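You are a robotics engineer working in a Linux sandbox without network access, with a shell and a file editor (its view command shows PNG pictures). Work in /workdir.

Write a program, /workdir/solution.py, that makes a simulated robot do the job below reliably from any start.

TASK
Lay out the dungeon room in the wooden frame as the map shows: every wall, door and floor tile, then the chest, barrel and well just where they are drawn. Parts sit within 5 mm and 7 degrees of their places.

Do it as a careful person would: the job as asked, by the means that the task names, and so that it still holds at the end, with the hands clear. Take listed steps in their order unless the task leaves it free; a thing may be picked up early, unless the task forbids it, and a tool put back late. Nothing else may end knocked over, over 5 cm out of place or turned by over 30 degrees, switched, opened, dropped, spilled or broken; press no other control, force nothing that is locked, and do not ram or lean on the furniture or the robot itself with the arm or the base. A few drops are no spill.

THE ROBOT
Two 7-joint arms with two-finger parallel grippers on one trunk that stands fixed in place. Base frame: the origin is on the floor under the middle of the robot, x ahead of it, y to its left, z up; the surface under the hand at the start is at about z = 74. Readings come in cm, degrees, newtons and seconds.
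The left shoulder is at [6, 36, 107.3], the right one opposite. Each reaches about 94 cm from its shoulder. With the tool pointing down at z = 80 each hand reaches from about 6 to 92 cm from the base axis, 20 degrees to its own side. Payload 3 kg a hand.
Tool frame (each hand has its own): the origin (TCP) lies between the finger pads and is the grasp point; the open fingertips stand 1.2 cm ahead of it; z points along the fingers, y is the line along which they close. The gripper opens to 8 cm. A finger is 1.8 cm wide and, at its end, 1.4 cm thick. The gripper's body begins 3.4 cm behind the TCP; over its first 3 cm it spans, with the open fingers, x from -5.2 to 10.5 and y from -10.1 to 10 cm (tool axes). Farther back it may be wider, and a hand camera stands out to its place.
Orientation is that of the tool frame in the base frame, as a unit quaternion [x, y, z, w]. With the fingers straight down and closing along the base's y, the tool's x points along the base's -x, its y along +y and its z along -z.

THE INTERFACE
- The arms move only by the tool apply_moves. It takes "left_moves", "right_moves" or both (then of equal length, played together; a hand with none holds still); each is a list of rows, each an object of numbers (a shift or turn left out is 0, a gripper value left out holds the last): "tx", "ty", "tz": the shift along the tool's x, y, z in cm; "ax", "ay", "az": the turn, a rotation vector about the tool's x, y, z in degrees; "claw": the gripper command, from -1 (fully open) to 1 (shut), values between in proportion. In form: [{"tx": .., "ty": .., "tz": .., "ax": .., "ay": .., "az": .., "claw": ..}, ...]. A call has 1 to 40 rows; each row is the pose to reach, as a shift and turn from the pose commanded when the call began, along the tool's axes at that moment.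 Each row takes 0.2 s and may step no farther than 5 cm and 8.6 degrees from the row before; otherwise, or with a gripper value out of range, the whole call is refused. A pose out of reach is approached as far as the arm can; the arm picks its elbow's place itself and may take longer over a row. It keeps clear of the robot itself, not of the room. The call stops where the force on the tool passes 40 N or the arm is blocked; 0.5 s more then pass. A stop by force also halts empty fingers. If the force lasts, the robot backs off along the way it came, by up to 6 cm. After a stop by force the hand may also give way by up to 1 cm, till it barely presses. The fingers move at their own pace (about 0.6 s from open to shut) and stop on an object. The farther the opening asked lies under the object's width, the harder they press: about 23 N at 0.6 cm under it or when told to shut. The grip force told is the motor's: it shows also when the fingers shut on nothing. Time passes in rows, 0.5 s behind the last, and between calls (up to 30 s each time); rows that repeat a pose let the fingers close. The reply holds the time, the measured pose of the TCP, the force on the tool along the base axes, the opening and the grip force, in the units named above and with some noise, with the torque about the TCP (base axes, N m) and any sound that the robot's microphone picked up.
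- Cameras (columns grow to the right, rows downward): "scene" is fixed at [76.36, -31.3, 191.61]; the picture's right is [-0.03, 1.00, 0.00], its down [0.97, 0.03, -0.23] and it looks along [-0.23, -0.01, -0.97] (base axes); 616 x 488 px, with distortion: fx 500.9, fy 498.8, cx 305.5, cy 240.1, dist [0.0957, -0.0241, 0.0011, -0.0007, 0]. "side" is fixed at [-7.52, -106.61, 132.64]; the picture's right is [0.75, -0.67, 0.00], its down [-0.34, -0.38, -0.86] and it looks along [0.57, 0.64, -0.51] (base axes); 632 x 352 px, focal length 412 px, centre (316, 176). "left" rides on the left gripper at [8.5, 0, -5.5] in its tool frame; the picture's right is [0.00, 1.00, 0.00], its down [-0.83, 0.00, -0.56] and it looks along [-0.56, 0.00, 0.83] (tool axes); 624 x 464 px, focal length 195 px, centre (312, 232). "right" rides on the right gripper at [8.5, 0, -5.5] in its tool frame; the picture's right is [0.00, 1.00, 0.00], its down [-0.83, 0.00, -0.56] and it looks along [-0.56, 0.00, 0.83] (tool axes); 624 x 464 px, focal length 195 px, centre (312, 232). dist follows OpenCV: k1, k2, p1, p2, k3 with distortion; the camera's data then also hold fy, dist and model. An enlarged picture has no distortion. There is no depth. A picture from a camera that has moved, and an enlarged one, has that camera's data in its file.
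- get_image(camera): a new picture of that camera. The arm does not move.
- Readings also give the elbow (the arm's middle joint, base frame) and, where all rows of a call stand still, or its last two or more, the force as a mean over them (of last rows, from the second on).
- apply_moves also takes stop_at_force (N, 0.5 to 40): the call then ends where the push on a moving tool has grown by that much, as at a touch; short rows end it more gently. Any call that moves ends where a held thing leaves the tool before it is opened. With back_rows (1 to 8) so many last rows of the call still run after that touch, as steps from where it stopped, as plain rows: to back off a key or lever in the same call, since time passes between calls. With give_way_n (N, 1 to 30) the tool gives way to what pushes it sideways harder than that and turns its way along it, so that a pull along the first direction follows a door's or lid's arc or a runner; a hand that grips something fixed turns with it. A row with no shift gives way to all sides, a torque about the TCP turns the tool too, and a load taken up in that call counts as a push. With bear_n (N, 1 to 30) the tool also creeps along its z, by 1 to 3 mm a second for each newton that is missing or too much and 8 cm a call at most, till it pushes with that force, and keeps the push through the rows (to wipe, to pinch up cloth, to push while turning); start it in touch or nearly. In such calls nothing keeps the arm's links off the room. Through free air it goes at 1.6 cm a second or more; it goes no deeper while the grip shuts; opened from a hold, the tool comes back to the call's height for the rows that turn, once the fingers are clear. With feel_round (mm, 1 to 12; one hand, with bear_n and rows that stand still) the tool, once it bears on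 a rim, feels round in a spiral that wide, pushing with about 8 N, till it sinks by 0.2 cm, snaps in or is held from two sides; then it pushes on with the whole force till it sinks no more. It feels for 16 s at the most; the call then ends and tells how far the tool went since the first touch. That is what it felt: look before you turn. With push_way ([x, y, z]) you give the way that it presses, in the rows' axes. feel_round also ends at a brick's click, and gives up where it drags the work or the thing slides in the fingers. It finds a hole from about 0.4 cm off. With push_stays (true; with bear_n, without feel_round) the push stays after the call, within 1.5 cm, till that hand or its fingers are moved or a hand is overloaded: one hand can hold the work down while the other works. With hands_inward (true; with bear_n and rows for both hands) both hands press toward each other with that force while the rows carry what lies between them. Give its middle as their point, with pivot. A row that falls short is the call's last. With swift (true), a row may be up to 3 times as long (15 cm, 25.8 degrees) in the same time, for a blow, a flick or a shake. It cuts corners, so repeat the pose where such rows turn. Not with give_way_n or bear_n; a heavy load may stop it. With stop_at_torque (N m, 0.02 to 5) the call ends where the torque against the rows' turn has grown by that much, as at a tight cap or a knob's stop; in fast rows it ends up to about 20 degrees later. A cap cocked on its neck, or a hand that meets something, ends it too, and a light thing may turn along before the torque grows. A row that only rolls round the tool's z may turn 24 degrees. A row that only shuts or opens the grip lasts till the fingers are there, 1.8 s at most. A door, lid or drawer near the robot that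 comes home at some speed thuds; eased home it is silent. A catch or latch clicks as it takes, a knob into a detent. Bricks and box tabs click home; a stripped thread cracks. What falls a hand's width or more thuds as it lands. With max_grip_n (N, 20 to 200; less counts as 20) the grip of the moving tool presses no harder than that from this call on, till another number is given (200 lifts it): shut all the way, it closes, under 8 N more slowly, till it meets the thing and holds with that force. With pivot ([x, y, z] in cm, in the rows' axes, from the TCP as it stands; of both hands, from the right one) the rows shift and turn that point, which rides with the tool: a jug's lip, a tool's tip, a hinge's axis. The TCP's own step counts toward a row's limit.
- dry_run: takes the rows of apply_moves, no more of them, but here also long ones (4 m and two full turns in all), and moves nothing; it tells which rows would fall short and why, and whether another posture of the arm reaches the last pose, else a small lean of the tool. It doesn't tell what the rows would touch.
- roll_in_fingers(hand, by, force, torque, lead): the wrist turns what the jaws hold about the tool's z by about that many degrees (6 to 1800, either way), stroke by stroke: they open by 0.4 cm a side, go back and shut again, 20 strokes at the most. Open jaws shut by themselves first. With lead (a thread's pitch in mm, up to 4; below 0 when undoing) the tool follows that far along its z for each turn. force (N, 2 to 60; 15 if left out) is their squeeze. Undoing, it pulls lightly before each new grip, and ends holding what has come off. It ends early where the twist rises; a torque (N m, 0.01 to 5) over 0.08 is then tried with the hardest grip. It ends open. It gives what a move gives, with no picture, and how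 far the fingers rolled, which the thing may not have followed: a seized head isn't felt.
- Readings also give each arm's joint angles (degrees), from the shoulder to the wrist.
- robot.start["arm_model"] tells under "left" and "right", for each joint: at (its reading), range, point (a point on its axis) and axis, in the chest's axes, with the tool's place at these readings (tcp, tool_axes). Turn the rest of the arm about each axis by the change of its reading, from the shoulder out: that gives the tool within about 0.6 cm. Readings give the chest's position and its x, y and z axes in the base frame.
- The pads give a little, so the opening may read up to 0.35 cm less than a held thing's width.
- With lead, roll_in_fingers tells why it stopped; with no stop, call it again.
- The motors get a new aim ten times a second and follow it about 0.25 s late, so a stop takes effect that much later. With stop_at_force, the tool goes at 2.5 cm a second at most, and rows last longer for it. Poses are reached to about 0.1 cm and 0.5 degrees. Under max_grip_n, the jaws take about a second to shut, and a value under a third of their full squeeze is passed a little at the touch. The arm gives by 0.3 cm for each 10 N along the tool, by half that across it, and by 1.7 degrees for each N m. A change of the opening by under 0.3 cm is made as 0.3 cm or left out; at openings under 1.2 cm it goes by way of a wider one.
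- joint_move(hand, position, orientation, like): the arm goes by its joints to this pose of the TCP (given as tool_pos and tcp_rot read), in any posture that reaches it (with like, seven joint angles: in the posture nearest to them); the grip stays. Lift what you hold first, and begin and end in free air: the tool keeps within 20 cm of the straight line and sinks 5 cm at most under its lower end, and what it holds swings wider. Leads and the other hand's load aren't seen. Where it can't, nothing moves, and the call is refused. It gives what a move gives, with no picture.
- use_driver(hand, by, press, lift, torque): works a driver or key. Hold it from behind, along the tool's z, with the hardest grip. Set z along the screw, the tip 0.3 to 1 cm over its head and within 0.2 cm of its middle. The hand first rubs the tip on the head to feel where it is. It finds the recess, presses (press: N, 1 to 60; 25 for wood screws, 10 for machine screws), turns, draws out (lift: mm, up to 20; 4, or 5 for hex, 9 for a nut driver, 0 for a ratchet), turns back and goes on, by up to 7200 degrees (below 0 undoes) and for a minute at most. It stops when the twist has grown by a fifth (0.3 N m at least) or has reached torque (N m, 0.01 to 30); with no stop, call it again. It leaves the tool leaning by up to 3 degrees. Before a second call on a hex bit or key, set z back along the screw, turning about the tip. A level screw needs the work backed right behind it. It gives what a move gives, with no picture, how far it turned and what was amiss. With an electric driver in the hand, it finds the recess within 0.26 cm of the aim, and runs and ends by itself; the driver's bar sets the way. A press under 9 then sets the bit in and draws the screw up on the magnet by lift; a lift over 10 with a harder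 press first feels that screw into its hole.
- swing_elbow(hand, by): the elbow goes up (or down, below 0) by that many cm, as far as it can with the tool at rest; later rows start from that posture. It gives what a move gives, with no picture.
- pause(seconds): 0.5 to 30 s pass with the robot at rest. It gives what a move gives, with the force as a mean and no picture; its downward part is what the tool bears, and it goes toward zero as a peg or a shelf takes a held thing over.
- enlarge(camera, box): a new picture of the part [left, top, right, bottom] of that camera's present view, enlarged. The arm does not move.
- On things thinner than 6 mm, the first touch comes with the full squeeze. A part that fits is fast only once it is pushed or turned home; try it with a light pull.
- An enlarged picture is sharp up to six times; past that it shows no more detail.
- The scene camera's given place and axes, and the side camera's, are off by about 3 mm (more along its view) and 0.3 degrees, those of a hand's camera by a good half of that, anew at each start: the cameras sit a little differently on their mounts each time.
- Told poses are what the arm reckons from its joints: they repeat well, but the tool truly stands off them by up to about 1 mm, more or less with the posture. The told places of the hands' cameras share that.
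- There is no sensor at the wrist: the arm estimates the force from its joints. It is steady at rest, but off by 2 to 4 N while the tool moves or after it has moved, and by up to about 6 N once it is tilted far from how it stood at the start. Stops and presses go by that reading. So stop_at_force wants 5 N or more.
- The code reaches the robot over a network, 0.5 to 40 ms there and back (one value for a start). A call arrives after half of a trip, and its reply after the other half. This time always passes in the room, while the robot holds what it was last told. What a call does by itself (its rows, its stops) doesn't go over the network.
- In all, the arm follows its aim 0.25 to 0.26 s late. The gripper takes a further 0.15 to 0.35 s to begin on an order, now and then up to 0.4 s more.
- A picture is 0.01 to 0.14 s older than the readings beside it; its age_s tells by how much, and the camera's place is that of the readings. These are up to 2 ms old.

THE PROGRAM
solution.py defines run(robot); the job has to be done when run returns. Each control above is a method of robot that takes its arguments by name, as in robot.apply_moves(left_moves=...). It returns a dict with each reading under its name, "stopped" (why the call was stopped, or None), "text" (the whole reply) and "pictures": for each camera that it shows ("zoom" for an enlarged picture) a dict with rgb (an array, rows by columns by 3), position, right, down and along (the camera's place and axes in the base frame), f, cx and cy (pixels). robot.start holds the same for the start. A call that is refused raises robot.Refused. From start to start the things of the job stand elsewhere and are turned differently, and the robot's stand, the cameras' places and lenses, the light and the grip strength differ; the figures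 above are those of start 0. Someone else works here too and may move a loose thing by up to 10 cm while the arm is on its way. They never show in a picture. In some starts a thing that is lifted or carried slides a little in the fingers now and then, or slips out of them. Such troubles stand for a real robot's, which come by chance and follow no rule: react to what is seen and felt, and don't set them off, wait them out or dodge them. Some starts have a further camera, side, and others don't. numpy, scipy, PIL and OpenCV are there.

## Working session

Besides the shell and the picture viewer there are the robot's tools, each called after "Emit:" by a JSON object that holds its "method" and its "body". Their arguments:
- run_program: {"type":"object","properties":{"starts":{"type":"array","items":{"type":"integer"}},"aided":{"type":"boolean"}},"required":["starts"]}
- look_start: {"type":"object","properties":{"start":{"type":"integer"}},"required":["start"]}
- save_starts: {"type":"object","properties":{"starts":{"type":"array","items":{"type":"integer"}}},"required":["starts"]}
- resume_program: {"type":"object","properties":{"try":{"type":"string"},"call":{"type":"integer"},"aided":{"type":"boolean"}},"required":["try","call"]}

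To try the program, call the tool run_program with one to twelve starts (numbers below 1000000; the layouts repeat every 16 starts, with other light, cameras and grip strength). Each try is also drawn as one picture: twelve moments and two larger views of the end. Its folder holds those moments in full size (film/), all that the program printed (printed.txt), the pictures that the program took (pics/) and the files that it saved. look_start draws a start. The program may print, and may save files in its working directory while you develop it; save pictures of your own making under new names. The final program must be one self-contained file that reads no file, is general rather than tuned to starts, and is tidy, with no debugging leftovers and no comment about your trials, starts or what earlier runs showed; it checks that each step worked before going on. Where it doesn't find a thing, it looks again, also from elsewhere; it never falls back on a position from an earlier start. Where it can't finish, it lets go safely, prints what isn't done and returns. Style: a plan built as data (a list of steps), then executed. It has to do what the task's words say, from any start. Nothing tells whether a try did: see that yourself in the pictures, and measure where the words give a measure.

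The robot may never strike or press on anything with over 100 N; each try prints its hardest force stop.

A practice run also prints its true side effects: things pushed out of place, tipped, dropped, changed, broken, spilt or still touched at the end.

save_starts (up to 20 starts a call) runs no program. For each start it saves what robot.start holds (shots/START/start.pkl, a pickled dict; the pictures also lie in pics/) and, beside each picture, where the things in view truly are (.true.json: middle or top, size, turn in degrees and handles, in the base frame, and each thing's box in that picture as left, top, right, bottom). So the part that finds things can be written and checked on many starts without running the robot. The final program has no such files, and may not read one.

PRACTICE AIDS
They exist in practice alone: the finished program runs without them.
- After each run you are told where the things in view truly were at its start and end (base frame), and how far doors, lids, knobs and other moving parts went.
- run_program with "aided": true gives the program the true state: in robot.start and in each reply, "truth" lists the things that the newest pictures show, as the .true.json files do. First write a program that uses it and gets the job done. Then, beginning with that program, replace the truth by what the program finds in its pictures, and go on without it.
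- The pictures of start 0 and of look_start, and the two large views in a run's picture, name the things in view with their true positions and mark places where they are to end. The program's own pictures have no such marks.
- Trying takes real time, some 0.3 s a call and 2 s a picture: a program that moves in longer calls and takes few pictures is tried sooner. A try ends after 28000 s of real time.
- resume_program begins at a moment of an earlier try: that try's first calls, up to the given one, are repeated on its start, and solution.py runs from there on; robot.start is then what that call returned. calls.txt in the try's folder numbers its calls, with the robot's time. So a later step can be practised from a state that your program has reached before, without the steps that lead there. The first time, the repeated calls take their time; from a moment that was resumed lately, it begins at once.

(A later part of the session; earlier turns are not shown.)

```bash
cd /workdir; cat src/a_base.py src/b_models.py src/c_arm.py
```

```text
"""Lay out the dungeon room in the wooden frame as the map shows it.

The right hand does the work and its camera does the looking. The program measures the frame,
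reads the map, builds a list of steps from it and executes them, checking each one by sight.
Lengths are in cm, angles in degrees, poses are 4 x 4 matrices in the base frame.
"""

import itertools
from collections import Counter
from contextlib import suppress
from copy import copy
from dataclasses import dataclass, field
from functools import cached_property, lru_cache
from operator import attrgetter, itemgetter

import cv2
import numpy as np
from scipy.ndimage import gaussian_filter1d, grey_closing, maximum_filter1d
from scipy.optimize import least_squares
from scipy.sparse import coo_matrix
from scipy.sparse.csgraph import dijkstra
from scipy.spatial import ConvexHull, KDTree
from scipy.spatial.transform import Rotation


class Trouble(Exception):
    """A step went wrong in a way that a new look and a new attempt may mend."""

    def __init__(self, reason, place=None):
        super().__init__(reason)
        self.place = place      # where things may no longer be as they are thought to be


class Stuck(Exception):
    """The job cannot go on."""


# ---------------------------------------------------------------------------- geometry

UP = np.array([0.0, 0.0, 1.0])
first_item = itemgetter(0)


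def shifted(x=0.0, y=0.0, z=0.0, turn=(0.0, 0.0, 0.0)):
    """A pose from a shift and a rotation vector."""
    pose = np.eye(4)
    pose[:3, :3] = cv2.Rodrigues(np.radians(np.asarray(turn, float)))[0]
    pose[:3, 3] = x, y, z
    return pose


def upright(x=0.0, y=0.0, z=0.0, yaw=0.0):
    return shifted(x, y, z, (0.0, 0.0, yaw))


def raised(pose, height):
    return shifted(z=height) @ pose


def at_height(pose, z):
    return raised(pose, z - pose[2, 3])


def about(point, motion):
    """The motion, made about a point instead of the origin."""
    return shifted(*point) @ motion @ shifted(*np.negative(point))


def inverse(pose):
    back = np.eye(4)
    back[:3, :3] = pose[:3, :3].T
    back[:3, 3] = -pose[:3, 3] @ pose[:3, :3]
    return back


def carried(pose, points):
    return np.asarray(points) @ pose[:3, :3].T + pose[:3, 3]


def turn_of(pose):
    return Rotation.from_matrix(pose[:3, :3]).as_rotvec(degrees=True)


def yaw_of(pose):
    return np.degrees(np.arctan2(pose[1, 0] - pose[0, 1], pose[0, 0] + pose[1, 1]))


def tilt_of(pose):
    return np.degrees(np.arccos(np.clip(pose[2, 2], -1, 1)))


def wrapped(angle, period=360.0):
    return (angle + period / 2) % period - period / 2


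def length(vector):
    return np.linalg.norm(vector, axis=-1)


def unit(vector):
    return vector / (length(vector)[..., None] + 1e-12)


def spaced(low, high, step):
    return np.linspace(low, high, int(np.ceil((high - low) / step - 1e-9)) + 1)


def lattice(*axes):
    return np.stack(np.meshgrid(*axes, indexing="ij"), -1).reshape(-1, len(axes))


def box(xs, ys, zs):
    """A box as its lowest and its highest corner."""
    return np.array([sorted(xs), sorted(ys), sorted(zs)], float).T


def corners(block, bevel=0.0):
    """The vertices of a box whose edges are bevelled."""
    if not bevel:
        return lattice(*block.T)
    insets = [np.outer([1, -1], 1 - axis) * bevel for axis in np.eye(3)]
    return np.vstack([lattice(*(block + inset).T) for inset in insets])


def surface(block, step, faces=1):
    """Points on a box that lie on at least so many of its faces: 2 gives its edges."""
    points = lattice(*(spaced(low, high, step) for low, high in block.T))
    return points[(np.isclose(points, block[0]) | np.isclose(points, block[1])).sum(1) >= faces]


def grown(block, margin):
    return block + np.array([[-margin], [margin]])


def gaps_to_boxes(points, blocks):
    """The distance from each point to the nearest box; negative inside."""
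    beyond = np.maximum(blocks[:, None, 0] - points, points - blocks[:, None, 1])
    return (length(np.maximum(beyond, 0)) + np.minimum(beyond.max(-1), 0)).min(0)


def joined(lists):
    return list(itertools.chain.from_iterable(lists))


def spread_out(places, merits, apart, count):
    """The indices of the best places, no two of them nearer than apart."""
    merits, best = np.array(merits, float), []
    while len(best) < count and merits.max(initial=-np.inf) > -np.inf:
        best.append(merits.argmax())
        merits[length(places - places[best[-1]]) < apart] = -np.inf
    return best


def revolved(profile):
    angles = np.radians(np.arange(0, 360, 15))
    return np.array([(r * np.cos(a), r * np.sin(a), z) for r, z in profile for a in angles])


# ---------------------------------------------------------------------------- shapes

TIP = 1.2                   # the fingertips stand this far ahead of the TCP
WIDE_OPEN = 8.0
PLAY = 0.55                 # between an open finger and the piece
GRAIN = 0.25                # the spacing of points on surfaces
FINGERS_DOWN = shifted(turn=(0, 180, 0))


def hand_pose(place, yaw=0.0, lean=0.0):
    """Fingers down; at yaw 0 the camera is on the robot's side and a lean lifts the fingers away."""
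    return upright(*place, yaw) @ FINGERS_DOWN @ shifted(turn=(0, -lean, 0))


@dataclass(eq=False)
class Grasp:
    """A way to hold a piece. To gain reach, the hand may come to it askew or off centre."""
    pose: np.ndarray        # of the hand, in the axes of the piece that it holds
    width: float
    cost: float
    skew: float = 0.0       # the shutting fingers tip the piece by this much
    sweep: int = 0          # +1 or -1: one wide open finger draws the piece to the middle

    @property
    def square(self):
        return not (self.skew or self.sweep)

    @property
    def opening(self):
        return WIDE_OPEN if self.sweep else self.width + 2 * PLAY + abs(self.skew) / 30

    @property
    def approach(self):
        """What grasps have in common that differ only in the place of the fingertips."""
        return tuple(self.pose[:3, 1:3].round(2).flat)

    @cached_property
    def before(self):
        """The hand's pose by the piece at rest."""
        if self.square:
            return self.pose
        aside = self.sweep * ((WIDE_OPEN - self.width) / 2 - PLAY - abs(self.skew) / 60)
        pose = self.pose @ about((0, 0, TIP), shifted(turn=(self.skew, 0, 0))) @ shifted(y=aside)
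        tips = carried(pose, np.vstack([corners(part) for part in finger_boxes(self.opening)]))
        return raised(pose, max(0.2 - tips[:, 2].min(), 0))


def pinch(tips, closing, width, cost=0.0, skews=(0,), sweeps=(0,)):
    """The grasps with the fingertips at one place that close along one level direction."""
    return [Grasp(hand_pose(tips, closing + side, lean) @ shifted(z=-TIP), width,
                  cost + abs(skew) / 2 + 4 * abs(sweep), skew, sweep)
            for side in (-90, 90) for lean in np.arange(-52.5, 53, 7.5)
            for skew in skews for sweep in sweeps]


@dataclass(eq=False)
class Form:
    """The shape of a thing. A piece has its origin under its middle."""
    blocks: list            # boxes that enclose it
    solids: list = ()       # convex parts that make its outline in a picture
    period: float = 360     # the least turn about the vertical that leaves it alike; 0 if round
    grasps: list = ()       # for when it stands upright
    zones: list = ()        # (axis, box): parts that can be pinched along that axis, any way up

    @cached_property
    def edges(self):
        return np.vstack([surface(block, 0.6, 2) for block in self.blocks])

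    @cached_property
    def shell(self):
        return np.vstack([surface(block, 0.7) for block in self.blocks])

    @cached_property
    def probes(self):
        """Points a little under its surface."""
        points = np.vstack([surface(grown(block, -0.35), 1.1) for block in self.blocks])
        return points if self.period else points * (0.75, 0.75, 1)

    @cached_property
    def planes(self):
        return [ConvexHull(solid).equations for solid in self.solids]

    @cached_property
    def faces(self):
        """Points all over its surface, with the normals there."""
        points, normals = [], []
        for solid in self.solids:
            hull = ConvexHull(solid)
            triangles = solid[hull.simplices]
            areas = length(np.cross(*(triangles[:, 1:] - triangles[:, :1]).swapaxes(0, 1)))
            chance = np.random.default_rng(0)
            picks = chance.choice(len(areas), int(hull.area / GRAIN ** 2), p=areas / areas.sum())
            points.append((chance.dirichlet((1, 1, 1), len(picks))[..., None] * triangles[picks]).sum(1))
            normals.append(hull.equations[picks, :3])
        points, normals = np.vstack(points), np.vstack(normals)
        outer = self.gaps(points + 0.03 * normals) > 0.01
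        return points[outer], normals[outer]

    @cached_property
    def rests(self):
        """The poses in which it has a face on the ground, by their tilt."""
        rests = []
        for plane in ConvexHull(self.edges).equations:
            axis = np.cross(plane[:3], -UP) + (1e-6, 0, 0)
            rest = shifted(z=-plane[3], turn=unit(axis) * np.degrees(np.arccos(np.clip(-plane[2], -1, 1))))
            if all(rest[2, :3] @ other[2, :3] < 0.99 for other in rests):
                rests.append(rest)
        return sorted(rests, key=tilt_of)

    @cached_property
    def middle(self):
        return self.faces[0].mean(0)

    def gaps(self, points):
        """About how far the points lie outside of it."""
        return np.min([(points @ planes[:, :3].T + planes[:, 3]).max(1) for planes in self.planes], 0)

    @cached_property
    def reach(self):
        return length(self.edges).max()

    @cached_property
    def bounds(self):
        return np.array([self.edges.min(0), self.edges.max(0)])


@dataclass(eq=False)
class Body:
    form: Form
    pose: np.ndarray
    kind: str = None
    match: float = 1.0          # the share of its outline that the survey found
    doubtful: bool = False      # another form or turn would look much the same
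    inspected: bool = False     # it and its surroundings have been measured from nearby

    @property
    def place(self):
        return self.pose[:3, 3]

    @property
    def middle(self):
        return carried(self.pose, self.form.middle)

    @property
    def edges(self):
        return carried(self.pose, self.form.edges)

    @property
    def bounds(self):
        points = np.vstack(self.solids)
        return np.array([points.min(0), points.max(0)])

    @property
    def bottom(self):
        return self.bounds[0, 2]

    @property
    def solids(self):
        return [carried(self.pose, solid) for solid in self.form.solids]

    def gaps_to(self, points):
        return gaps_to_boxes(carried(inverse(self.pose), points), np.array(self.form.blocks))

    def gap_to(self, points):
        return self.gaps_to(points).min()

    def is_at(self, pose, sideways, upward, turn):
        """Whether it is that near to the pose, or to one in which it would look the same."""
        miss = inverse(pose) @ self.pose
        yaw = wrapped(yaw_of(miss), self.form.period or 1)
        return (length(miss[:2, 3]) < sideways and abs(miss[2, 3]) < upward
                and max(abs(yaw), tilt_of(miss)) < turn)

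    def touches(self, other, margin):
        if other.gap_to(self.place[None]) > self.form.reach + margin:
            return False
        if self.gap_to(other.place[None]) > other.form.reach + margin:
            return False
        return self.gap_to(other.edges) < margin or other.gap_to(self.edges) < margin


# ---------------------------------------------------------------------------- the things

TABLE_ABOUT = 74.0
MAT_LOW, MAT_HIGH = (18.0, -100.0), (100.0, 28.0)       # where pieces may lie

CELLS = 4
CELL = 5.17                 # pitch of the frame's grid
FRAME_INNER = 10.35         # half widths of the frame; its origin is the middle of its floor
FRAME_OUTER = 11.95
FRAME_FLOOR = 0.9           # above the table
RIM = 0.6                   # above the frame's floor
WHOLE, SIDE = (-FRAME_OUTER, FRAME_OUTER), np.array([FRAME_INNER, FRAME_OUTER])
FRAME = Form([box(WHOLE, WHOLE, (-FRAME_FLOOR, 0))]
             + [box(*spans, (0, RIM)) for side in (SIDE, -SIDE)
                for spans in ((side, WHOLE), (WHOLE, side))],
             [corners(grown(box(WHOLE, WHOLE, (-FRAME_FLOOR, RIM)), 0.15))])

PLAN_SIDE = 24.1            # the square plan on the map; the map's origin is its middle
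MAP_SPAN, MAP_FOOT = (-14.5, 28.1), -15.2
MAP = Form([box(MAP_SPAN, (MAP_FOOT, -MAP_FOOT), (-13.0, 0.0))],
           [np.array([(x, y, z) for x in np.add(MAP_SPAN, (-0.3, 0.3))
                      for y, z in ((-15.7, 0.3), (15.6, 0.3), (15.6, -1.0), (-7.5, -14.0))])])

TILE = 5.08
HALF = TILE / 2
PAVING = 0.9
WALL_TOP = 5.9
WALL_MIDDLE = 1.98
WALL_THICK = 1.06
WALL_SPAN = WALL_MIDDLE + np.array([-0.5, 0.5]) * WALL_THICK

FLOOR = box((-HALF, HALF), (-HALF, HALF), (0.0, PAVING))
NORTH_WALL = box((-HALF, HALF), WALL_SPAN, (0.0, WALL_TOP))
WEST_WALL = box(-WALL_SPAN, (-HALF, HALF), (0.0, WALL_TOP))
PAVED = [corners(box((-HALF, HALF), (-HALF, HALF), (0.0, 0.25))), corners(FLOOR, 0.2)]
NORTH_STONES, WEST_STONES = corners(NORTH_WALL, 0.15), corners(WEST_WALL, 0.15)
LID = [(x, 0.85 * np.cos(a), 1.5 + 0.6 * np.sin(a))
       for x in (-1.48, 1.48) for a in np.linspace(0, np.pi, 9)]
CHEST_BOX = box((-1.48, 1.48), (-0.85, 0.85), (0, 2.1))


def plates(*blocks):
    return [(axis, block) for block in blocks for axis in range(3)]


def diameters(width, heights):
    across = box((-width / 2, width / 2), (-0.45, 0.45), heights)
    return [(0, across), (1, across[:, [1, 0, 2]])]


SKEWS = (0, -6, 6, -12, 12)
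FAR = {"skews": (0, -8, 8, -15, 15, -22, 22), "sweeps": (0, -1, 1)}
FLAT = Form(
    [FLOOR], PAVED, 90,
    joined(pinch((0, along, z), 0, TILE, cost + abs(along))
           + pinch((along, 0, z), 90, TILE, cost + abs(along))
           for z, cost in ((0.2, 0), (0.42, 1), (0.65, 2), (0.85, 3))
           for along in (0, -1, 1, -1.9, 1.9)),
    plates(FLOOR))
STRAIGHT = Form(
    [FLOOR, NORTH_WALL], PAVED + [NORTH_STONES], 360,
    joined([pinch((0, WALL_MIDDLE, 3.9), 90, WALL_THICK), pinch((0, WALL_MIDDLE, 4.2), 0, TILE, 2)]
           + [pinch((x, WALL_MIDDLE, 4.5), 90, WALL_THICK, 3, **FAR) for x in (-1.6, 1.6)]),
    plates(FLOOR, NORTH_WALL))
CORNER = Form(
    [FLOOR, NORTH_WALL, WEST_WALL], STRAIGHT.solids + [WEST_STONES], 360,
    joined(pinch((along, WALL_MIDDLE, z), 90, WALL_THICK, cost, **more)
           + pinch((-WALL_MIDDLE, -along, z), 0, WALL_THICK, cost, **more)
           for along, z, cost, more in ((0.4, 3.9, 0, {}), (1.6, 4.4, 2, FAR))),
    plates(FLOOR, NORTH_WALL, WEST_WALL))
CHEST = Form(
    [CHEST_BOX], [np.vstack([lattice(*CHEST_BOX.T[:2], (0,)), LID])], 180,
    pinch((0, 0, 0.85), 0, 2.96, 0, SKEWS) + pinch((0, 0, 0.85), 90, 1.7, 0.5, SKEWS),
    plates(CHEST_BOX))
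BARREL = Form(
    [box((-1.05, 1.05), (-1.05, 1.05), (0, 2.75))],
    [revolved([(0.8, 0), (1.01, 0.7), (1.07, 1.38), (1.01, 2.05), (0.8, 2.75)])], 0,
    joined(pinch((0, 0, 0.85), closing, 2.14, 0, SKEWS) for closing in range(0, 180, 10)),
    diameters(2.14, (0.85, 1.9)) + [(2, box((-0.6, 0.6), (-0.6, 0.6), (0, 2.75)))])
WELL = Form(
    [box((-1.6, 1.6), (-1.6, 1.6), (0, 2.0))],
    [revolved([(1.46, 0), (1.6, 0.2), (1.6, 1.8), (1.46, 2.0)])], 0,
    joined(pinch((0, 0, 0.85), closing, 3.2, 0, SKEWS) for closing in range(0, 180, 10)),
    diameters(3.2, (0.1, 1.9)) + [(2, box((-1.2, 1.2), (-1.2, 1.2), (0, 2.0)))])
WATER = Form(WELL.blocks, [revolved([(0.98, 1.8), (0.98, 1.82)])], 0)

FORMS = {"flagstone": FLAT, "grate": FLAT, "wall": STRAIGHT, "door": STRAIGHT,
         "corner": CORNER, "door corner": CORNER, "chest": CHEST, "barrel": BARREL, "well": WELL}
PROPS = ("chest", "barrel", "well")

HAND_BODY = [box((-2.1, 2.1), (-9.4, 9.4), (-11.6, -3.4)),
             box((-2.1, 2.1), (-10.2, 10.2), (-11.6, -4.1)),
             box((7.2, 10.9), (-1.5, 1.5), (-8.5, -4.9)),
             box((2.0, 8.0), (-0.7, 0.7), (-10.0, -6.7)),
             box((-5.3, -2.1), (-2.0, 2.0), (-8.3, -4.4)),
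             box((-3.0, 3.0), (-9.0, 9.0), (-15.5, -11.0)),
             box((-4.3, 4.3), (-4.3, 4.3), (-26.0, -11.0))]


PAD_STEP = 0.3
PAD = lattice(spaced(-0.75, 0.75, PAD_STEP), [0.0], spaced(-1.65, -0.15, PAD_STEP))     # from the tips


def finger_boxes(opening):
    parts = [(0.95, 0.0, 1.45, -0.65, TIP), (1.05, 0.8, 2.0, -1.5, -0.6),
             (1.1, 1.05, 2.55, -3.4, -1.5)]
    return [box((-half, half), (side * (opening / 2 + inner), side * (opening / 2 + outer)), span)
            for half, inner, outer, *span in parts for side in (-1, 1)]


@lru_cache
def hand_form(opening):
    return Form(HAND_BODY + finger_boxes(opening))


# ---------------------------------------------------------------------------- the arm

class Arm:
    """Moves one hand to poses in the base frame."""

    SPAN = (22.0, 71.7)                 # how near to the shoulder and how far the wrist can be
    WRIST_BACK, WRIST_ASIDE = 20.7, 8.8
    ROLL_MIDDLE, ROLL_RANGE = 45.0, 158.0
    EASY_POSTURE = [0, -15, 0, 140, 0, 55, 0]

    def __init__(self, robot, hand):
        self.robot, self.hand = robot, hand
        chest = np.array(robot.start["chest position"])
        self.shoulder = chest + robot.start["arm_model"][hand]["point"][1]
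        self.home = hand_pose(self.around(45, 0, TABLE_ABOUT + 30))
        self.offset = np.zeros(3)       # from the tool's told place to where its camera puts it
        self.note(robot.start)

    def note(self, reply):
        self.pose = np.eye(4)
        self.pose[:3, :3] = Rotation.from_quat(reply[self.hand + "_tcp_rot"]).as_matrix()
        self.pose[:3, 3] = reply[self.hand + "_tool_pos"] + self.offset
        self.opening = reply[self.hand + "_opening"]
        self.elbow = reply[self.hand + "_elbow"]
        self.joints = reply[self.hand + "_joint angles"]
        self.dropped = "left the tool" in (reply.get("stopped") or "")
        return reply.get("stopped")

    def agree_with(self, pose):
        self.offset += pose[:3, 3] - self.pose[:3, 3]
        self.pose = pose

    def bearing(self, place):
        return np.degrees(np.arctan2(place[1] - self.shoulder[1], place[0] - self.shoulder[0]))

    def around(self, radius, bearing, z):
        """The point at this distance and bearing from the shoulder."""
        return carried(upright(*self.shoulder[:2], z, bearing), (radius, 0.0, 0.0))

    def roll(self, pose):
        """About how far the last joint is wound from the middle of its range."""
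        x, y, _ = (self.shoulder - pose[:3, 3]) @ pose[:3, :3]
        return wrapped(np.degrees(np.arctan2(y, x)) - self.ROLL_MIDDLE)

    def yaw(self, pose):
        """The hand's yaw, counted the way that the last joint can wind to it."""
        about_there = self.bearing(pose[:3, 3]) + self.ROLL_MIDDLE + self.roll(pose)
        return about_there + wrapped(yaw_of(pose @ FINGERS_DOWN) - about_there)

    def angles(self, pose):
        """The hand's lean as a level rotation vector, and its yaw."""
        yaw = self.yaw(pose)
        return np.r_[turn_of(pose @ FINGERS_DOWN @ upright(yaw=-yaw))[:2], yaw]

    def wrist(self, pose):
        back = carried(pose, (0.0, 0.0, -self.WRIST_BACK))
        inward = self.shoulder - back
        return back + self.WRIST_ASIDE * unit(inward - pose[:3, 2] * (inward @ pose[:3, 2]))

    def leeway(self, pose):
        """Roughly how many cm the pose lies within the arm's reach."""
        span = length(self.wrist(pose) - self.shoulder)
        roll = self.ROLL_RANGE - abs(self.roll(pose))
        return min(span - self.SPAN[0], self.SPAN[1] - span, roll / 5)

    def between(self, start, goal, parts):
        """The poses at these parts of the straight way from start to goal."""
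        first, last = (np.r_[pose[:3, 3], self.angles(pose)] for pose in (start, goal))
        return [shifted(x, y, z, (lean_x, lean_y, 0.0)) @ upright(yaw=yaw) @ FINGERS_DOWN
                for x, y, z, lean_x, lean_y, yaw in first + np.outer(parts, last - first)]

    def path(self, start, goals, step=4.5, turn=7.8):
        """The poses on the straight ways from goal to goal, at most so far apart."""
        poses = []
        for start, goal in zip([start, *goals], goals):
            steps = max(length(goal[:3, 3] - start[:3, 3]) / step,
                        length(self.angles(goal) - self.angles(start)) / turn, 1)
            poses += self.between(start, goal, spaced(0, 1, 1 / steps)[1:])
        return poses

    def rows(self, poses, opening=None):
        rows = []
        for pose in poses:
            step = inverse(self.pose) @ pose
            values = np.r_[step[:3, 3], turn_of(step)].tolist()
            rows.append(dict(zip(("tx", "ty", "tz", "ax", "ay", "az"), values)))
            if opening is not None:
                rows[-1]["claw"] = float(np.clip(1 - 2 * opening / WIDE_OPEN, -1, 1))
        return {self.hand + "_moves": rows}

    def reaches(self, *goals):
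        """Whether the robot itself expects to get through these poses."""
        poses = self.path(self.pose, goals)[-40:]
        return "short" not in self.robot.dry_run(**self.rows(poses))["text"]

    def move(self, *goals, opening=None, step=4.5, **options):
        """Go through the goals. Returns why it stopped early, or None."""
        poses = self.path(self.pose, goals, step) + [goals[-1]]
        for first in range(0, len(poses), 40):
            batch = poses[first:first + 40]
            stopped = self.note(self.robot.apply_moves(**self.rows(batch, opening), **options))
            miss = inverse(batch[-1]) @ self.pose
            if stopped:
                return stopped
            if length(miss[:3, 3]) > 0.5 or length(turn_of(miss)) > 2.5:
                return "the hand fell short"
        return None

    def grip(self, opening):
        return self.note(self.robot.apply_moves(**self.rows([self.pose], opening)))

    def square_elbow(self):
        """Bring the elbow back over the arm's line if it has wandered to one side."""
        across = unit(np.cross(self.wrist(self.pose) - self.shoulder, UP))
        if abs((self.elbow - self.shoulder) @ across) > 7.0:
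            self.note(self.robot.swing_elbow(hand=self.hand, by=15))

    @property
    def wound(self):
        """Whether the joints that turn the upper arm have wound up against each other."""
        return abs(self.joints[2]) > 80

    def unwind(self):
        turn = Rotation.from_matrix(self.home[:3, :3]).as_quat()
        self.note(self.robot.joint_move(hand=self.hand, position=self.home[:3, 3].tolist(),
                                        orientation=turn.tolist(), like=self.EASY_POSTURE))
```

```bash
cd /workdir; cat src/d_view.py src/e_frame.py src/f_sight.py
```

```text
# ---------------------------------------------------------------------------- pictures

def sample(layer, pixels, outside=0.0):
    """The layer's values at pixel positions of any shape."""
    flat = np.asarray(pixels, np.float32).reshape(-1, 2)
    padded = np.zeros((-(-max(len(flat), 1) // 1024) * 1024, 2), np.float32)
    padded[:len(flat)] = np.clip(flat, -1e4, 1e4)
    values = cv2.remap(layer, padded.reshape(-1, 1024, 2), None, cv2.INTER_LINEAR,
                       borderValue=(outside,) * 3)
    values = values.reshape(-1, *layer.shape[2:])[:len(flat)]
    return values.reshape(np.shape(pixels)[:-1] + layer.shape[2:])


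def blurred(layer, sigma):
    return cv2.GaussianBlur(layer, (0, 0), sigma)


def disc(radius):
    return cv2.getStructuringElement(cv2.MORPH_ELLIPSE, (2 * int(radius) + 1,) * 2)


def blobs(mask, least_area):
    """The connected parts of a mask, largest first."""
    count, labels, stats, _ = cv2.connectedComponentsWithStats(mask.astype(np.uint8))
    order = sorted(range(1, count), key=lambda label: -stats[label, 4])
    return [labels == label for label in order if stats[label, 4] >= least_area]


def camera_pose(picture):
    pose = np.eye(4)
    pose[:3] = np.column_stack([picture[key] for key in ("right", "down", "along", "position")])
    return pose


class View:
    """A picture of the hand camera, with the geometry to measure in it."""

    def __init__(self, picture, eye, opening):
        self.rgb = np.asarray(picture["rgb"], np.float32)
        self.size = np.array(self.rgb.shape[1::-1])
        self.focal = picture["f"]
        self.centre = np.array([picture["cx"], picture["cy"]]) - 0.5
        self.told = camera_pose(picture)
        self.hand = self.told @ inverse(eye.mount)
        self.pose = self.told @ eye.correction
        self.opening = opening

    @property
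    def place(self):
        return self.pose[:3, 3]

    def depth(self, points):
        return (points - self.place) @ self.pose[:3, 2]

    def project(self, points):
        local = (points - self.place) @ self.pose[:3, :3]
        return self.focal * local[..., :2] / np.maximum(local[..., 2:], 0.2) + self.centre

    def rays(self, pixels):
        return np.insert((pixels - self.centre) / self.focal, 2, 1.0, axis=-1) @ self.pose[:3, :3].T

    def on_level(self, pixels, z):
        rays = self.rays(pixels)
        return self.place + rays * ((z - self.place[2]) / np.minimum(rays[..., 2:], -0.02))

    def scale(self, point):
        """Pixels per cm at this point."""
        return self.focal / max(self.depth(point), 1.0)

    def shows(self, point):
        return self.depth(point) > 3 and (np.abs(self.project(point) / self.size - 0.5) < 0.52).all()

    def cover(self, solids):
        """The mask of the pixels on which these convex bodies lie."""
        mask = np.zeros(self.rgb.shape[:2], np.uint8)
        for solid in solids:
            if (self.depth(solid) > 0.2).any():
                hull = cv2.convexHull(self.project(solid).astype(np.float32))
                cv2.fillConvexPoly(mask, np.round(hull * 16).astype(np.int32), 1, shift=4)
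        return mask

    @cached_property
    def clear(self):
        """1 where the hand does not hide the scene."""
        parts = finger_boxes(self.opening) + [box((-2.1, 2.1), (-10.2, 10.2), (-7.0, -3.4))]
        hidden = self.cover([carried(self.hand, corners(grown(part, 0.15))) for part in parts])
        return 1 - hidden.astype(np.float32)

    @cached_property
    def logs(self):
        return np.log(blurred(self.rgb, 0.8) + 6).transpose(2, 0, 1).copy()

    @cached_property
    def solid(self):
        """0 on the green mat and 1 on anything else, with soft edges."""
        red, green, blue = self.logs
        greenness = green - (red + blue) / 2
        likely = (greenness > 0.15) & (green - red > 0.22)
        level = np.median(greenness[likely]) if likely.mean() > 0.05 else 0.29
        margin = np.minimum.reduce([greenness - level + 0.14, 0.7 * (green - red - 0.14),
                                    green - blue + 0.02])
        solid = np.clip(0.5 - margin / 0.2, 0, 1).astype(np.float32)
        count, labels, stats, _ = cv2.connectedComponentsWithStats((solid < 0.5).astype(np.uint8),
                                                                   connectivity=4)
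        # Doors are dark green, so dark green islands count as solid.
        shade = np.bincount(labels.ravel(), green.ravel(), count) / np.maximum(stats[:, 4], 1)
        small = stats[:, 4] < 0.06 * solid.size
        islands = (small & (shade < np.log(50))) | (stats[:, 4] < 25)
        islands[0] = False
        solid[cv2.dilate(islands[labels].astype(np.uint8), disc(1)) > 0] = 1
        return solid

    @cached_property
    def evidence(self):
        """1 well inside a thing, -3 well out on the mat and 0 along the edges between."""
        solid = np.uint8(self.solid > 0.5)
        return cv2.erode(solid, disc(1)) - 3.0 * cv2.erode(1 - solid, disc(2)).astype(np.float32)

    @cached_property
    def over_mat(self):
        """1 within the outline of the mat."""
        mask = np.zeros(self.solid.shape, np.uint8)
        mat = cv2.morphologyEx((self.solid < 0.2).astype(np.uint8), cv2.MORPH_OPEN, disc(4))
        parts = blobs(mat, 0.01 * mat.size)
        if parts:
            cv2.fillConvexPoly(mask, cv2.convexHull(cv2.findNonZero(np.uint8(sum(parts)))), 1)
        return cv2.erode(mask, disc(2))

    def across(self, layer, pixels, normals, reach):
        """Profiles of a layer through the pixels, along their normals, in half pixels."""
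        steps = np.arange(-np.ceil(reach), np.ceil(reach) + 0.1, 0.5)
        return steps, sample(layer, pixels[:, None] + steps[:, None] * normals[:, None], np.nan)


class Eye:
    """The camera on a hand. Its told pose is a little off; correction makes up for that."""

    def __init__(self, robot, arm):
        self.robot, self.arm = robot, arm
        self.whole = robot.start["pictures"][arm.hand]
        self.mount = inverse(arm.pose) @ camera_pose(self.whole)
        self.correction = np.eye(4)

    def look(self, points=None):
        """A picture, enlarged to the given points or to all that lies beyond the fingers."""
        size = np.array(self.whole["rgb"].shape[1::-1])
        if points is None:
            low, high = size * (0.165, 0.0), size * (0.835, 0.67)
        else:
            local = carried(inverse(self.arm.pose @ self.mount), points)
            pixels = self.whole["f"] * local[:, :2] / np.maximum(local[:, 2:], 0.2)
            pixels += self.whole["cx"], self.whole["cy"]
            half = size / 2 * np.clip((np.ptp(pixels, axis=0) / size).max(), 1 / 6, 1)
            middle = np.clip((pixels.min(0) + pixels.max(0)) / 2, half, size - half)
            low, high = middle - half, middle + half
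        bounds = np.round(np.r_[low, high]).astype(int).tolist()
        reply = self.robot.enlarge(camera=self.arm.hand, box=bounds)
        view = View(reply["pictures"]["zoom"], self, self.arm.opening)
        self.arm.agree_with(view.hand)
        return view


# ---------------------------------------------------------------------------- frame and map

def find_frame(view):
    """The frame's rough pose from its ring of pale wood, or None."""
    red, green, blue = view.logs
    wood = (red - blue > 0.35) & (red - green > 0.03) & (red > np.log(45)) & (view.clear > 0)
    top = TABLE_ABOUT + FRAME_FLOOR + RIM
    for blob in blobs(cv2.morphologyEx(wood.astype(np.uint8), cv2.MORPH_OPEN, disc(1)), 300)[:6]:
        points = view.on_level(np.argwhere(blob)[:, ::-1].astype(float), top)
        middle, sides, yaw = cv2.minAreaRect(points[:, :2].astype(np.float32))
        if np.abs(np.subtract(sides, 2 * FRAME_OUTER)).max() < 1.8:
            return upright(*middle, top - RIM, wrapped(yaw, 90))
    return None


def frame_lines():
    """The frame's edges and grid lines as (points, direction across, slope of the brightness)."""
    along = np.linspace(-1, 1, 40)
    lines = []
    for side in range(4):
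        turn = upright(yaw=90 * side)
        marks = [(FRAME_OUTER, 11.0, RIM, -1), (FRAME_INNER, 9.8, RIM, 1)]
        marks += [(index * CELL, 9.3, 0.0, 0) for index in (-1, 0, 1) if side < 2]
        for offset, half, z, slope in marks:
            lines.append((carried(turn, lattice([offset], along * half, [z])), turn[:3, 0], slope))
    return lines


def match_line(view, points, direction, slope, reach):
    """Where an edge (slope +1, -1) or a bright line (slope 0) lies, near the points."""
    pixels = view.project(points)
    normal = unit((pixels[-1] - pixels[0])[::-1] * (-1, 1))
    span = (view.project(points + reach * direction) - pixels) @ normal
    normals = np.tile(normal * np.sign(np.median(span)), (len(points), 1))
    steps, values = view.across(view.rgb[..., 0].copy(), pixels, normals, np.abs(span).max() + 5)
    seen = np.isfinite(values).all(1) & (sample(view.clear, pixels) > 0.99)
    seen &= view.depth(points) > 5
    values = np.nan_to_num(values)
    strength = (gaussian_filter1d(values, 2.0, axis=1, order=1) * slope if slope
                else -gaussian_filter1d(values, 2.5, axis=1, order=2) * 3)
    near = np.abs(steps) <= np.maximum(np.abs(span), 2)[:, None]
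    best = np.where(near, strength, -np.inf).argmax(1)
    before, peak, after = (strength[np.arange(len(best)), best + k] for k in (-1, 0, 1))
    offset = steps[best] + np.clip((before - after) / (before - 2 * peak + after - 1e-6), -2, 2) / 4
    seen &= peak > 1.0
    return seen, pixels + offset[:, None] * normals, normals


def calibrate(views, frame):
    """Fit the frame's pose and the camera's correction to the views. Also gives the misfit."""
    def unpack(values):
        correction = shifted(*values[4:7], values[7:])
        for view in views:
            view.pose = view.told @ correction
        return frame @ upright(*values[:4]), correction

    def misfit(values):
        pose, _ = unpack(values)
        offsets = [((view.project(carried(pose, points)) - pixels) * normals).sum(1)
                   for view, points, pixels, normals in matches]
        return np.concatenate(offsets + [values[4:7] / 0.2, values[7:] / 0.2])

    values = np.zeros(10)
    for reach in (0.8, 0.4, 0.2, 0.12):
        pose, _ = unpack(values)
        matches = []
        for view, (points, direction, slope) in itertools.product(views, frame_lines()):
            seen, pixels, normals = match_line(view, carried(pose, points),
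                                               pose[:3, :3] @ direction, slope, reach)
            matches.append((view, points[seen], pixels[seen], normals[seen]))
        values = least_squares(misfit, values, loss="cauchy", f_scale=0.4 + 2 * reach).x
    return *unpack(values), np.median(np.abs(misfit(values)))


PLAN_CORNERS = np.array([(-1, 1, 0), (1, 1, 0), (1, -1, 0), (-1, -1, 0)]) * PLAN_SIDE / 2


def find_board(view):
    """The map's pose from the dark outline of its plan, or None. Its x is right and its y up."""
    red, _, blue = view.logs
    paper = cv2.dilate(blue, disc(view.focal / 30))
    ink = (blue < paper - 0.6) & (paper > np.log(80)) & (view.solid > 0.5) & (view.clear > 0)
    for blob in blobs(ink, 400)[:8]:
        hull = cv2.convexHull(np.argwhere(blob)[:, ::-1].astype(np.float32))
        quad = cv2.approxPolyDP(hull, 0.02 * cv2.arcLength(hull, True), True)[:, 0]
        if len(quad) != 4 or not 0.1 < blob.sum() / cv2.contourArea(hull) < 0.4:
            continue
        quad = sharpened_quad(quad, blob)
        quad = np.roll(quad, -np.argmax([view.rays(quad[k] / 2 + quad[(k + 1) % 4] / 2)[2]
                                         for k in range(4)]), axis=0)
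        _, turn, shift = cv2.solvePnP(PLAN_CORNERS, (quad - view.centre) / view.focal, np.eye(3),
                                      None, flags=cv2.SOLVEPNP_IPPE_SQUARE)
        board = view.pose @ shifted(*shift.ravel(), np.degrees(turn.ravel()))
        foot = carried(board, (0.0, MAP_FOOT, 0.0))
        error = length(view.project(carried(board, PLAN_CORNERS)) - quad).max()
        if error < 3 and abs(foot[2] - TABLE_ABOUT) < 3 and 30 < tilt_of(board) < 95:
            return board
    return None


def sharpened_quad(quad, blob):
    """The corners of a blob, clockwise in the picture, from lines fitted to its four sides."""
    outline = max(cv2.findContours(blob.astype(np.uint8), cv2.RETR_EXTERNAL,
                                   cv2.CHAIN_APPROX_NONE)[0], key=len)[:, 0].astype(np.float32)
    quad = quad[np.argsort(np.arctan2(*(quad - quad.mean(0)).T[::-1]))]
    lines = []
    for start, end in zip(quad, np.roll(quad, -1, axis=0)):
        normal = unit((end - start)[::-1] * (1, -1))
        near = outline[np.abs((outline - start) @ normal) < 5]
        dx, dy, x, y = cv2.fitLine(near, cv2.DIST_L1, 0, 0.01, 0.01).ravel()
        lines.append((dy, -dx, dx * y - dy * x))
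    meets = np.cross(np.roll(lines, 1, axis=0), lines).astype(float)
    return meets[:, :2] / meets[:, 2:]


@dataclass
class Drawing:
    """What the map shows, in the frame's axes: x away from the robot and y to its left."""
    doors: set = field(default_factory=set)     # (row, column) of the cells with a door
    grates: set = field(default_factory=set)
    props: dict = field(default_factory=dict)   # kind: (x, y, yaw)


def read_map(view, board):
    """The Drawing on the map, or None if part of it is hidden or makes no sense."""
    side = 60 * CELLS
    steps = ((np.arange(side) + 0.5) / side - 0.5) * PLAN_SIDE
    rows, columns = np.meshgrid(steps, steps, indexing="ij")
    pixels = view.project(carried(board, np.stack([-columns, rows, 0 * rows], -1)))
    if sample(view.clear, pixels).mean() < 0.995:
        return None
    rgb = sample(view.rgb, pixels) + 6
    rgb /= np.median(rgb, axis=(0, 1))
    red, green, blue = np.log(rgb).transpose(2, 0, 1)
    inner = np.maximum(abs(rows), abs(columns)) < 0.44 * PLAN_SIDE
    warm = red - blue > 0.4
    marks = {"chest": inner & warm & (red - green > 0.85),
             "barrel": inner & warm & (red - green < 0.7),
             "well": inner & (blue - red > 0.55)}
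    dark = inner & (rgb.max(2) < 0.5) & ~warm

    def opened(mask):
        return cv2.morphologyEx(mask.astype(np.uint8), cv2.MORPH_OPEN, disc(3))

    def cell(blob):
        return tuple((np.argwhere(blob).mean(0) * CELLS // side).astype(int).tolist())

    drawing = Drawing()
    drawing.doors = {cell(blob) for blob in blobs(opened(warm & ~inner), 120)}
    drawing.grates = {cell(blob) for blob in blobs(dark, 600)}
    for kind, mask in marks.items():
        found = blobs(opened(mask), 150)
        if len(found) != 1:
            return None
        points = (np.argwhere(found[0]) + 0.5 - side / 2) / side * CELLS * CELL
        axis = np.linalg.eigh(np.cov(points.T))[1][:, 1]
        yaw = np.degrees(np.arctan2(axis[1], axis[0])) if FORMS[kind].period else 0.0
        drawing.props[kind] = (*points.mean(0), yaw)
    return drawing


# ---------------------------------------------------------------------------- finding pieces

def outline(view, piece):
    """Points of the piece, in its own axes, on the outline of its picture, with outward normals."""
    points, normals = [], []
    for solid in piece.form.solids:
        pixels = view.project(carried(piece.pose, solid))
        ring = cv2.convexHull(pixels.astype(np.float32), returnPoints=False).ravel()
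        start, end = solid[ring], solid[np.roll(ring, -1)]
        run = pixels[np.roll(ring, -1)] - pixels[ring]
        counts = np.ceil(length(end - start) / 0.25).astype(int)
        edge = np.repeat(np.arange(len(ring)), counts)
        part = (np.arange(len(edge)) - (np.cumsum(counts) - counts)[edge] + 0.5) / counts[edge]
        points.append(start[edge] + part[:, None] * (end - start)[edge])
        normals.append(unit(run[edge, ::-1] * (1, -1)))
    points, normals = np.vstack(points), np.vstack(normals)
    beyond = view.project(carried(piece.pose, points)) + 2.0 * normals
    free = sample(view.cover(piece.solids).astype(np.float32), beyond, 1.0) < 0.3
    return points[free], normals[free]


def match_outline(view, piece, usable, reach):
    """The piece's outline where the mat should lie behind it, and how far off the true edge is."""
    points, normals = outline(view, piece)
    pixels = view.project(carried(piece.pose, points))
    behind = (sample(usable, pixels + 3 * normals) > 0.99) & (sample(usable, pixels) > 0.99)
    points, pixels, normals = points[behind], pixels[behind], normals[behind]
    steps, values = view.across(view.solid, pixels, normals, reach * view.scale(piece.place) + 1)
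    inner, outer = values[:, :-1], values[:, 1:]
    crossing = (inner >= 0.5) & (outer < 0.5)
    offsets = np.where(crossing, steps[:-1] + (inner - 0.5) / (inner - outer + 1e-6) / 2, np.inf)
    offsets = offsets[np.arange(len(offsets)), np.abs(offsets).argmin(1)]
    return points, pixels, normals, offsets


SLIDING, ANY_WAY = np.eye(6)[[0, 1, 5]], np.eye(6)


def fit_piece(piece, views, reaches, freedom=SLIDING):
    """Move the piece till its outline fits the views, which are given as (view, usable mask).

    Returns the share of the outline that then lies on a true edge.
    """
    def moved(values):
        shift, turn = np.split(values @ freedom, 2)
        return about(middle, shifted(*shift, 10 * turn)) @ start

    def misfit(values):
        pose = moved(values)
        return np.concatenate([values / 16] + [
            ((view.project(carried(pose, points)) - pixels) * normals).sum(1) * 10 / scale
            for view, scale, points, pixels, normals in matches])

    start, middle, values = piece.pose, piece.middle, np.zeros(len(freedom))
    for reach in reaches:
        matches, total = [], 0
        for view, usable in views:
            points, pixels, normals, offsets = match_outline(view, piece, usable, reach)
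            found = np.isfinite(offsets)
            total += len(found)
            edges = pixels[found] + offsets[found, None] * normals[found]
            matches.append((view, view.scale(piece.place), points[found], edges, normals[found]))
        values = least_squares(misfit, values, loss="cauchy", f_scale=3 * reach, max_nfev=8).x
        piece.pose = moved(values)
    return (np.abs(misfit(values)[len(values):]) < 1.5).sum() / max(total, 12)


class Hull:
    """The space over the mat that no view shows to be empty, as depth below its surface."""

    STEP, LEVEL = 0.4, 0.5

    def __init__(self, views, low, high, table):
        self.low, self.table = np.array(low), table
        axes = [np.arange(start, end, self.STEP) for start, end in zip(low, high)]
        points = lattice(*axes, table + self.LEVEL * np.arange(15)).astype(np.float32)
        depth, support = np.full(len(points), 0.25, np.float32), np.zeros(len(points))
        for view, known in views:
            empty = ((view.solid < 0.5) & (known > 0)).astype(np.uint8)
            empty = cv2.morphologyEx(empty, cv2.MORPH_OPEN, disc(1))
            inside = (cv2.distanceTransform(1 - empty, cv2.DIST_L2, 3)
                      - cv2.distanceTransform(empty, cv2.DIST_L2, 3))
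            pixels = view.project(points)
            reach = np.maximum(view.depth(points), 1.0) / view.focal
            depth = np.minimum(depth, sample(inside, pixels, 1e3) * reach)
            support += sample(known, pixels) > 0.5
        shape = (len(axes[0]), len(axes[1]), -1)
        self.depth = np.where(support >= 1, np.maximum(depth, -1), -0.15).reshape(shape)
        self.support = support.reshape(shape)

    def fits(self, form):
        """Poses in which the form stands within the hull."""
        inner = (self.depth[..., 1] > 0.1) & (self.support[..., 1] >= 2)
        cells = np.argwhere(cv2.dilate(inner.astype(np.uint8), disc(2)))
        period = form.period or 1
        yaws = np.arange(0, period, 7.5)
        scores = []
        for yaw in yaws:
            probes = carried(upright(yaw=yaw), form.probes) / (self.STEP, self.STEP, self.LEVEL)
            x, y, z = np.round(probes).astype(int).T
            values = self.depth[np.clip(cells[:, :1] + x, 0, len(self.depth) - 1),
                                np.clip(cells[:, 1:] + y, 0, self.depth.shape[1] - 1), z]
            scores.append((values + 2 * np.minimum(values, 0)).mean(1))
        scores = np.array(scores).reshape(len(yaws), len(cells))
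        while scores.size and scores.max() > 0.0:
            turn, cell = np.unravel_index(scores.argmax(), scores.shape)
            yield upright(*(self.low + cells[cell] * self.STEP), self.table, yaws[turn])
            alike = np.abs(wrapped(yaws - yaws[turn], period)) <= 45
            scores[np.ix_(alike, length(cells - cells[cell]) * self.STEP < 2.4)] = -1


def explained(piece, views, taken):
    """The area in the views that the piece accounts for, less what speaks against it."""
    area = 0.0
    for (view, known), mask in zip(views, taken):
        inside = (view.cover(piece.solids) > 0) & (known > 0)
        area += np.minimum(view.evidence[inside], 1 - mask[inside]).sum() / view.scale(piece.place) ** 2
    return area


def is_like(piece, other):
    turn = wrapped(yaw_of(piece.pose) - yaw_of(other.pose), piece.form.period or 1)
    return piece.form is other.form and abs(turn) < 20


def recognise(views, hull):
    """The pieces that best account for what is not mat in the views. Their kinds are left open."""
    def seen(piece):
        return [index for index, (view, _) in enumerate(views) if view.shows(piece.place)]

    def worth(piece):
        some = seen(piece)
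        area = explained(piece, [views[k] for k in some], [taken[k] for k in some])
        return area / max(len(some), 2)

    taken = [np.zeros(view.solid.shape, np.uint8) for view, _ in views]
    found = []
    for forms, least in (((FLAT, STRAIGHT, CORNER), 8.0), ((CHEST, BARREL, WELL), 1.0)):
        guesses = [Body(form, pose) for form in forms for pose in hull.fits(form)]
        guesses = [guess for guess in guesses if worth(guess) > 0]
        for guess in guesses:
            fit_piece(guess, [views[k] for k in seen(guess)], (0.5, 0.25))
        while guesses:
            worths = [worth(guess) for guess in guesses]
            best = guesses[np.argmax(worths)]
            if max(worths) < least:
                break
            found.append(best)
            apart = [best.gap_to(carried(guess.pose, guess.form.probes)) > -0.2 for guess in guesses]
            rivals = [value for guess, value, free in zip(guesses, worths, apart)
                      if not free and not is_like(guess, best)]
            lead = (max(worths) - max(rivals, default=-np.inf)) * len(seen(best))
            best.doubtful = lead < least / 2 or len(seen(best)) < 2
            for (view, _), mask in zip(views, taken):
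                mask |= cv2.dilate(view.cover(best.solids), disc(1))
            guesses = [guess for guess, value, free in zip(guesses, worths, apart)
                       if free and value >= least]
    return found


def telltales(form):
    """Faces that show a grate or a door, as (normal, points on that, points on the stones by it)."""
    if form is FLAT:
        middle, border = spaced(-1.3, 1.3, 0.2), lattice(spaced(-2, 2, 0.2), (-2.15, 2.15), [PAVING])
        return [(UP, lattice(middle, middle, [0.8]), np.vstack([border, border[:, [1, 0, 2]]]))]
    faces = []
    for turn, free_end in ((0, 1), (90, -1))[:len(form.blocks) - 1]:
        wall = upright(yaw=turn)
        for side in (-1, 1):
            jambs = [2.1 * free_end] if form is CORNER and side < 0 else [-2.05, 2.05]
            leaf = lattice(spaced(-0.6, 0.6, 0.2), [WALL_MIDDLE + 0.3 * side], spaced(2, 3.6, 0.2))
            stones = lattice(jambs, [WALL_MIDDLE + 0.54 * side], spaced(1.5, 5.5, 0.2))
            faces.append((side * wall[:3, 1], carried(wall, leaf), carried(wall, stones)))
    return faces


def kind_of(piece, views, others):
    """Which kind a piece of that form is, or None if the views do not show it."""
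    plain, *marked = [kind for kind, form in FORMS.items() if form is piece.form]
    if not marked:
        return plain
    weight = darkness = 0.0
    for view in views:
        distance = length(piece.place - view.place)
        nearer = [other for other in others if length(other.place - view.place) < distance]
        free = view.clear * (1 - view.cover(joined(other.solids for other in nearer)))
        for normal, *patches in telltales(piece.form):
            inner, outer = (carried(piece.pose, patch) for patch in patches)
            facing = unit(view.place - inner.mean(0)) @ piece.pose[:3, :3] @ normal
            if facing > 0.25 and sample(free, view.project(np.vstack([inner, outer]))).min() > 0.9:
                shades = [np.median(sample(view.logs[0], view.project(p))) for p in (inner, outer)]
                weight += facing * view.scale(piece.place)
                darkness += facing * view.scale(piece.place) * (shades[1] - shades[0])
    if weight < 4 or abs(darkness / weight - 0.47) < 0.13:
        return None
    return marked[0] if darkness / weight > 0.47 else plain
```

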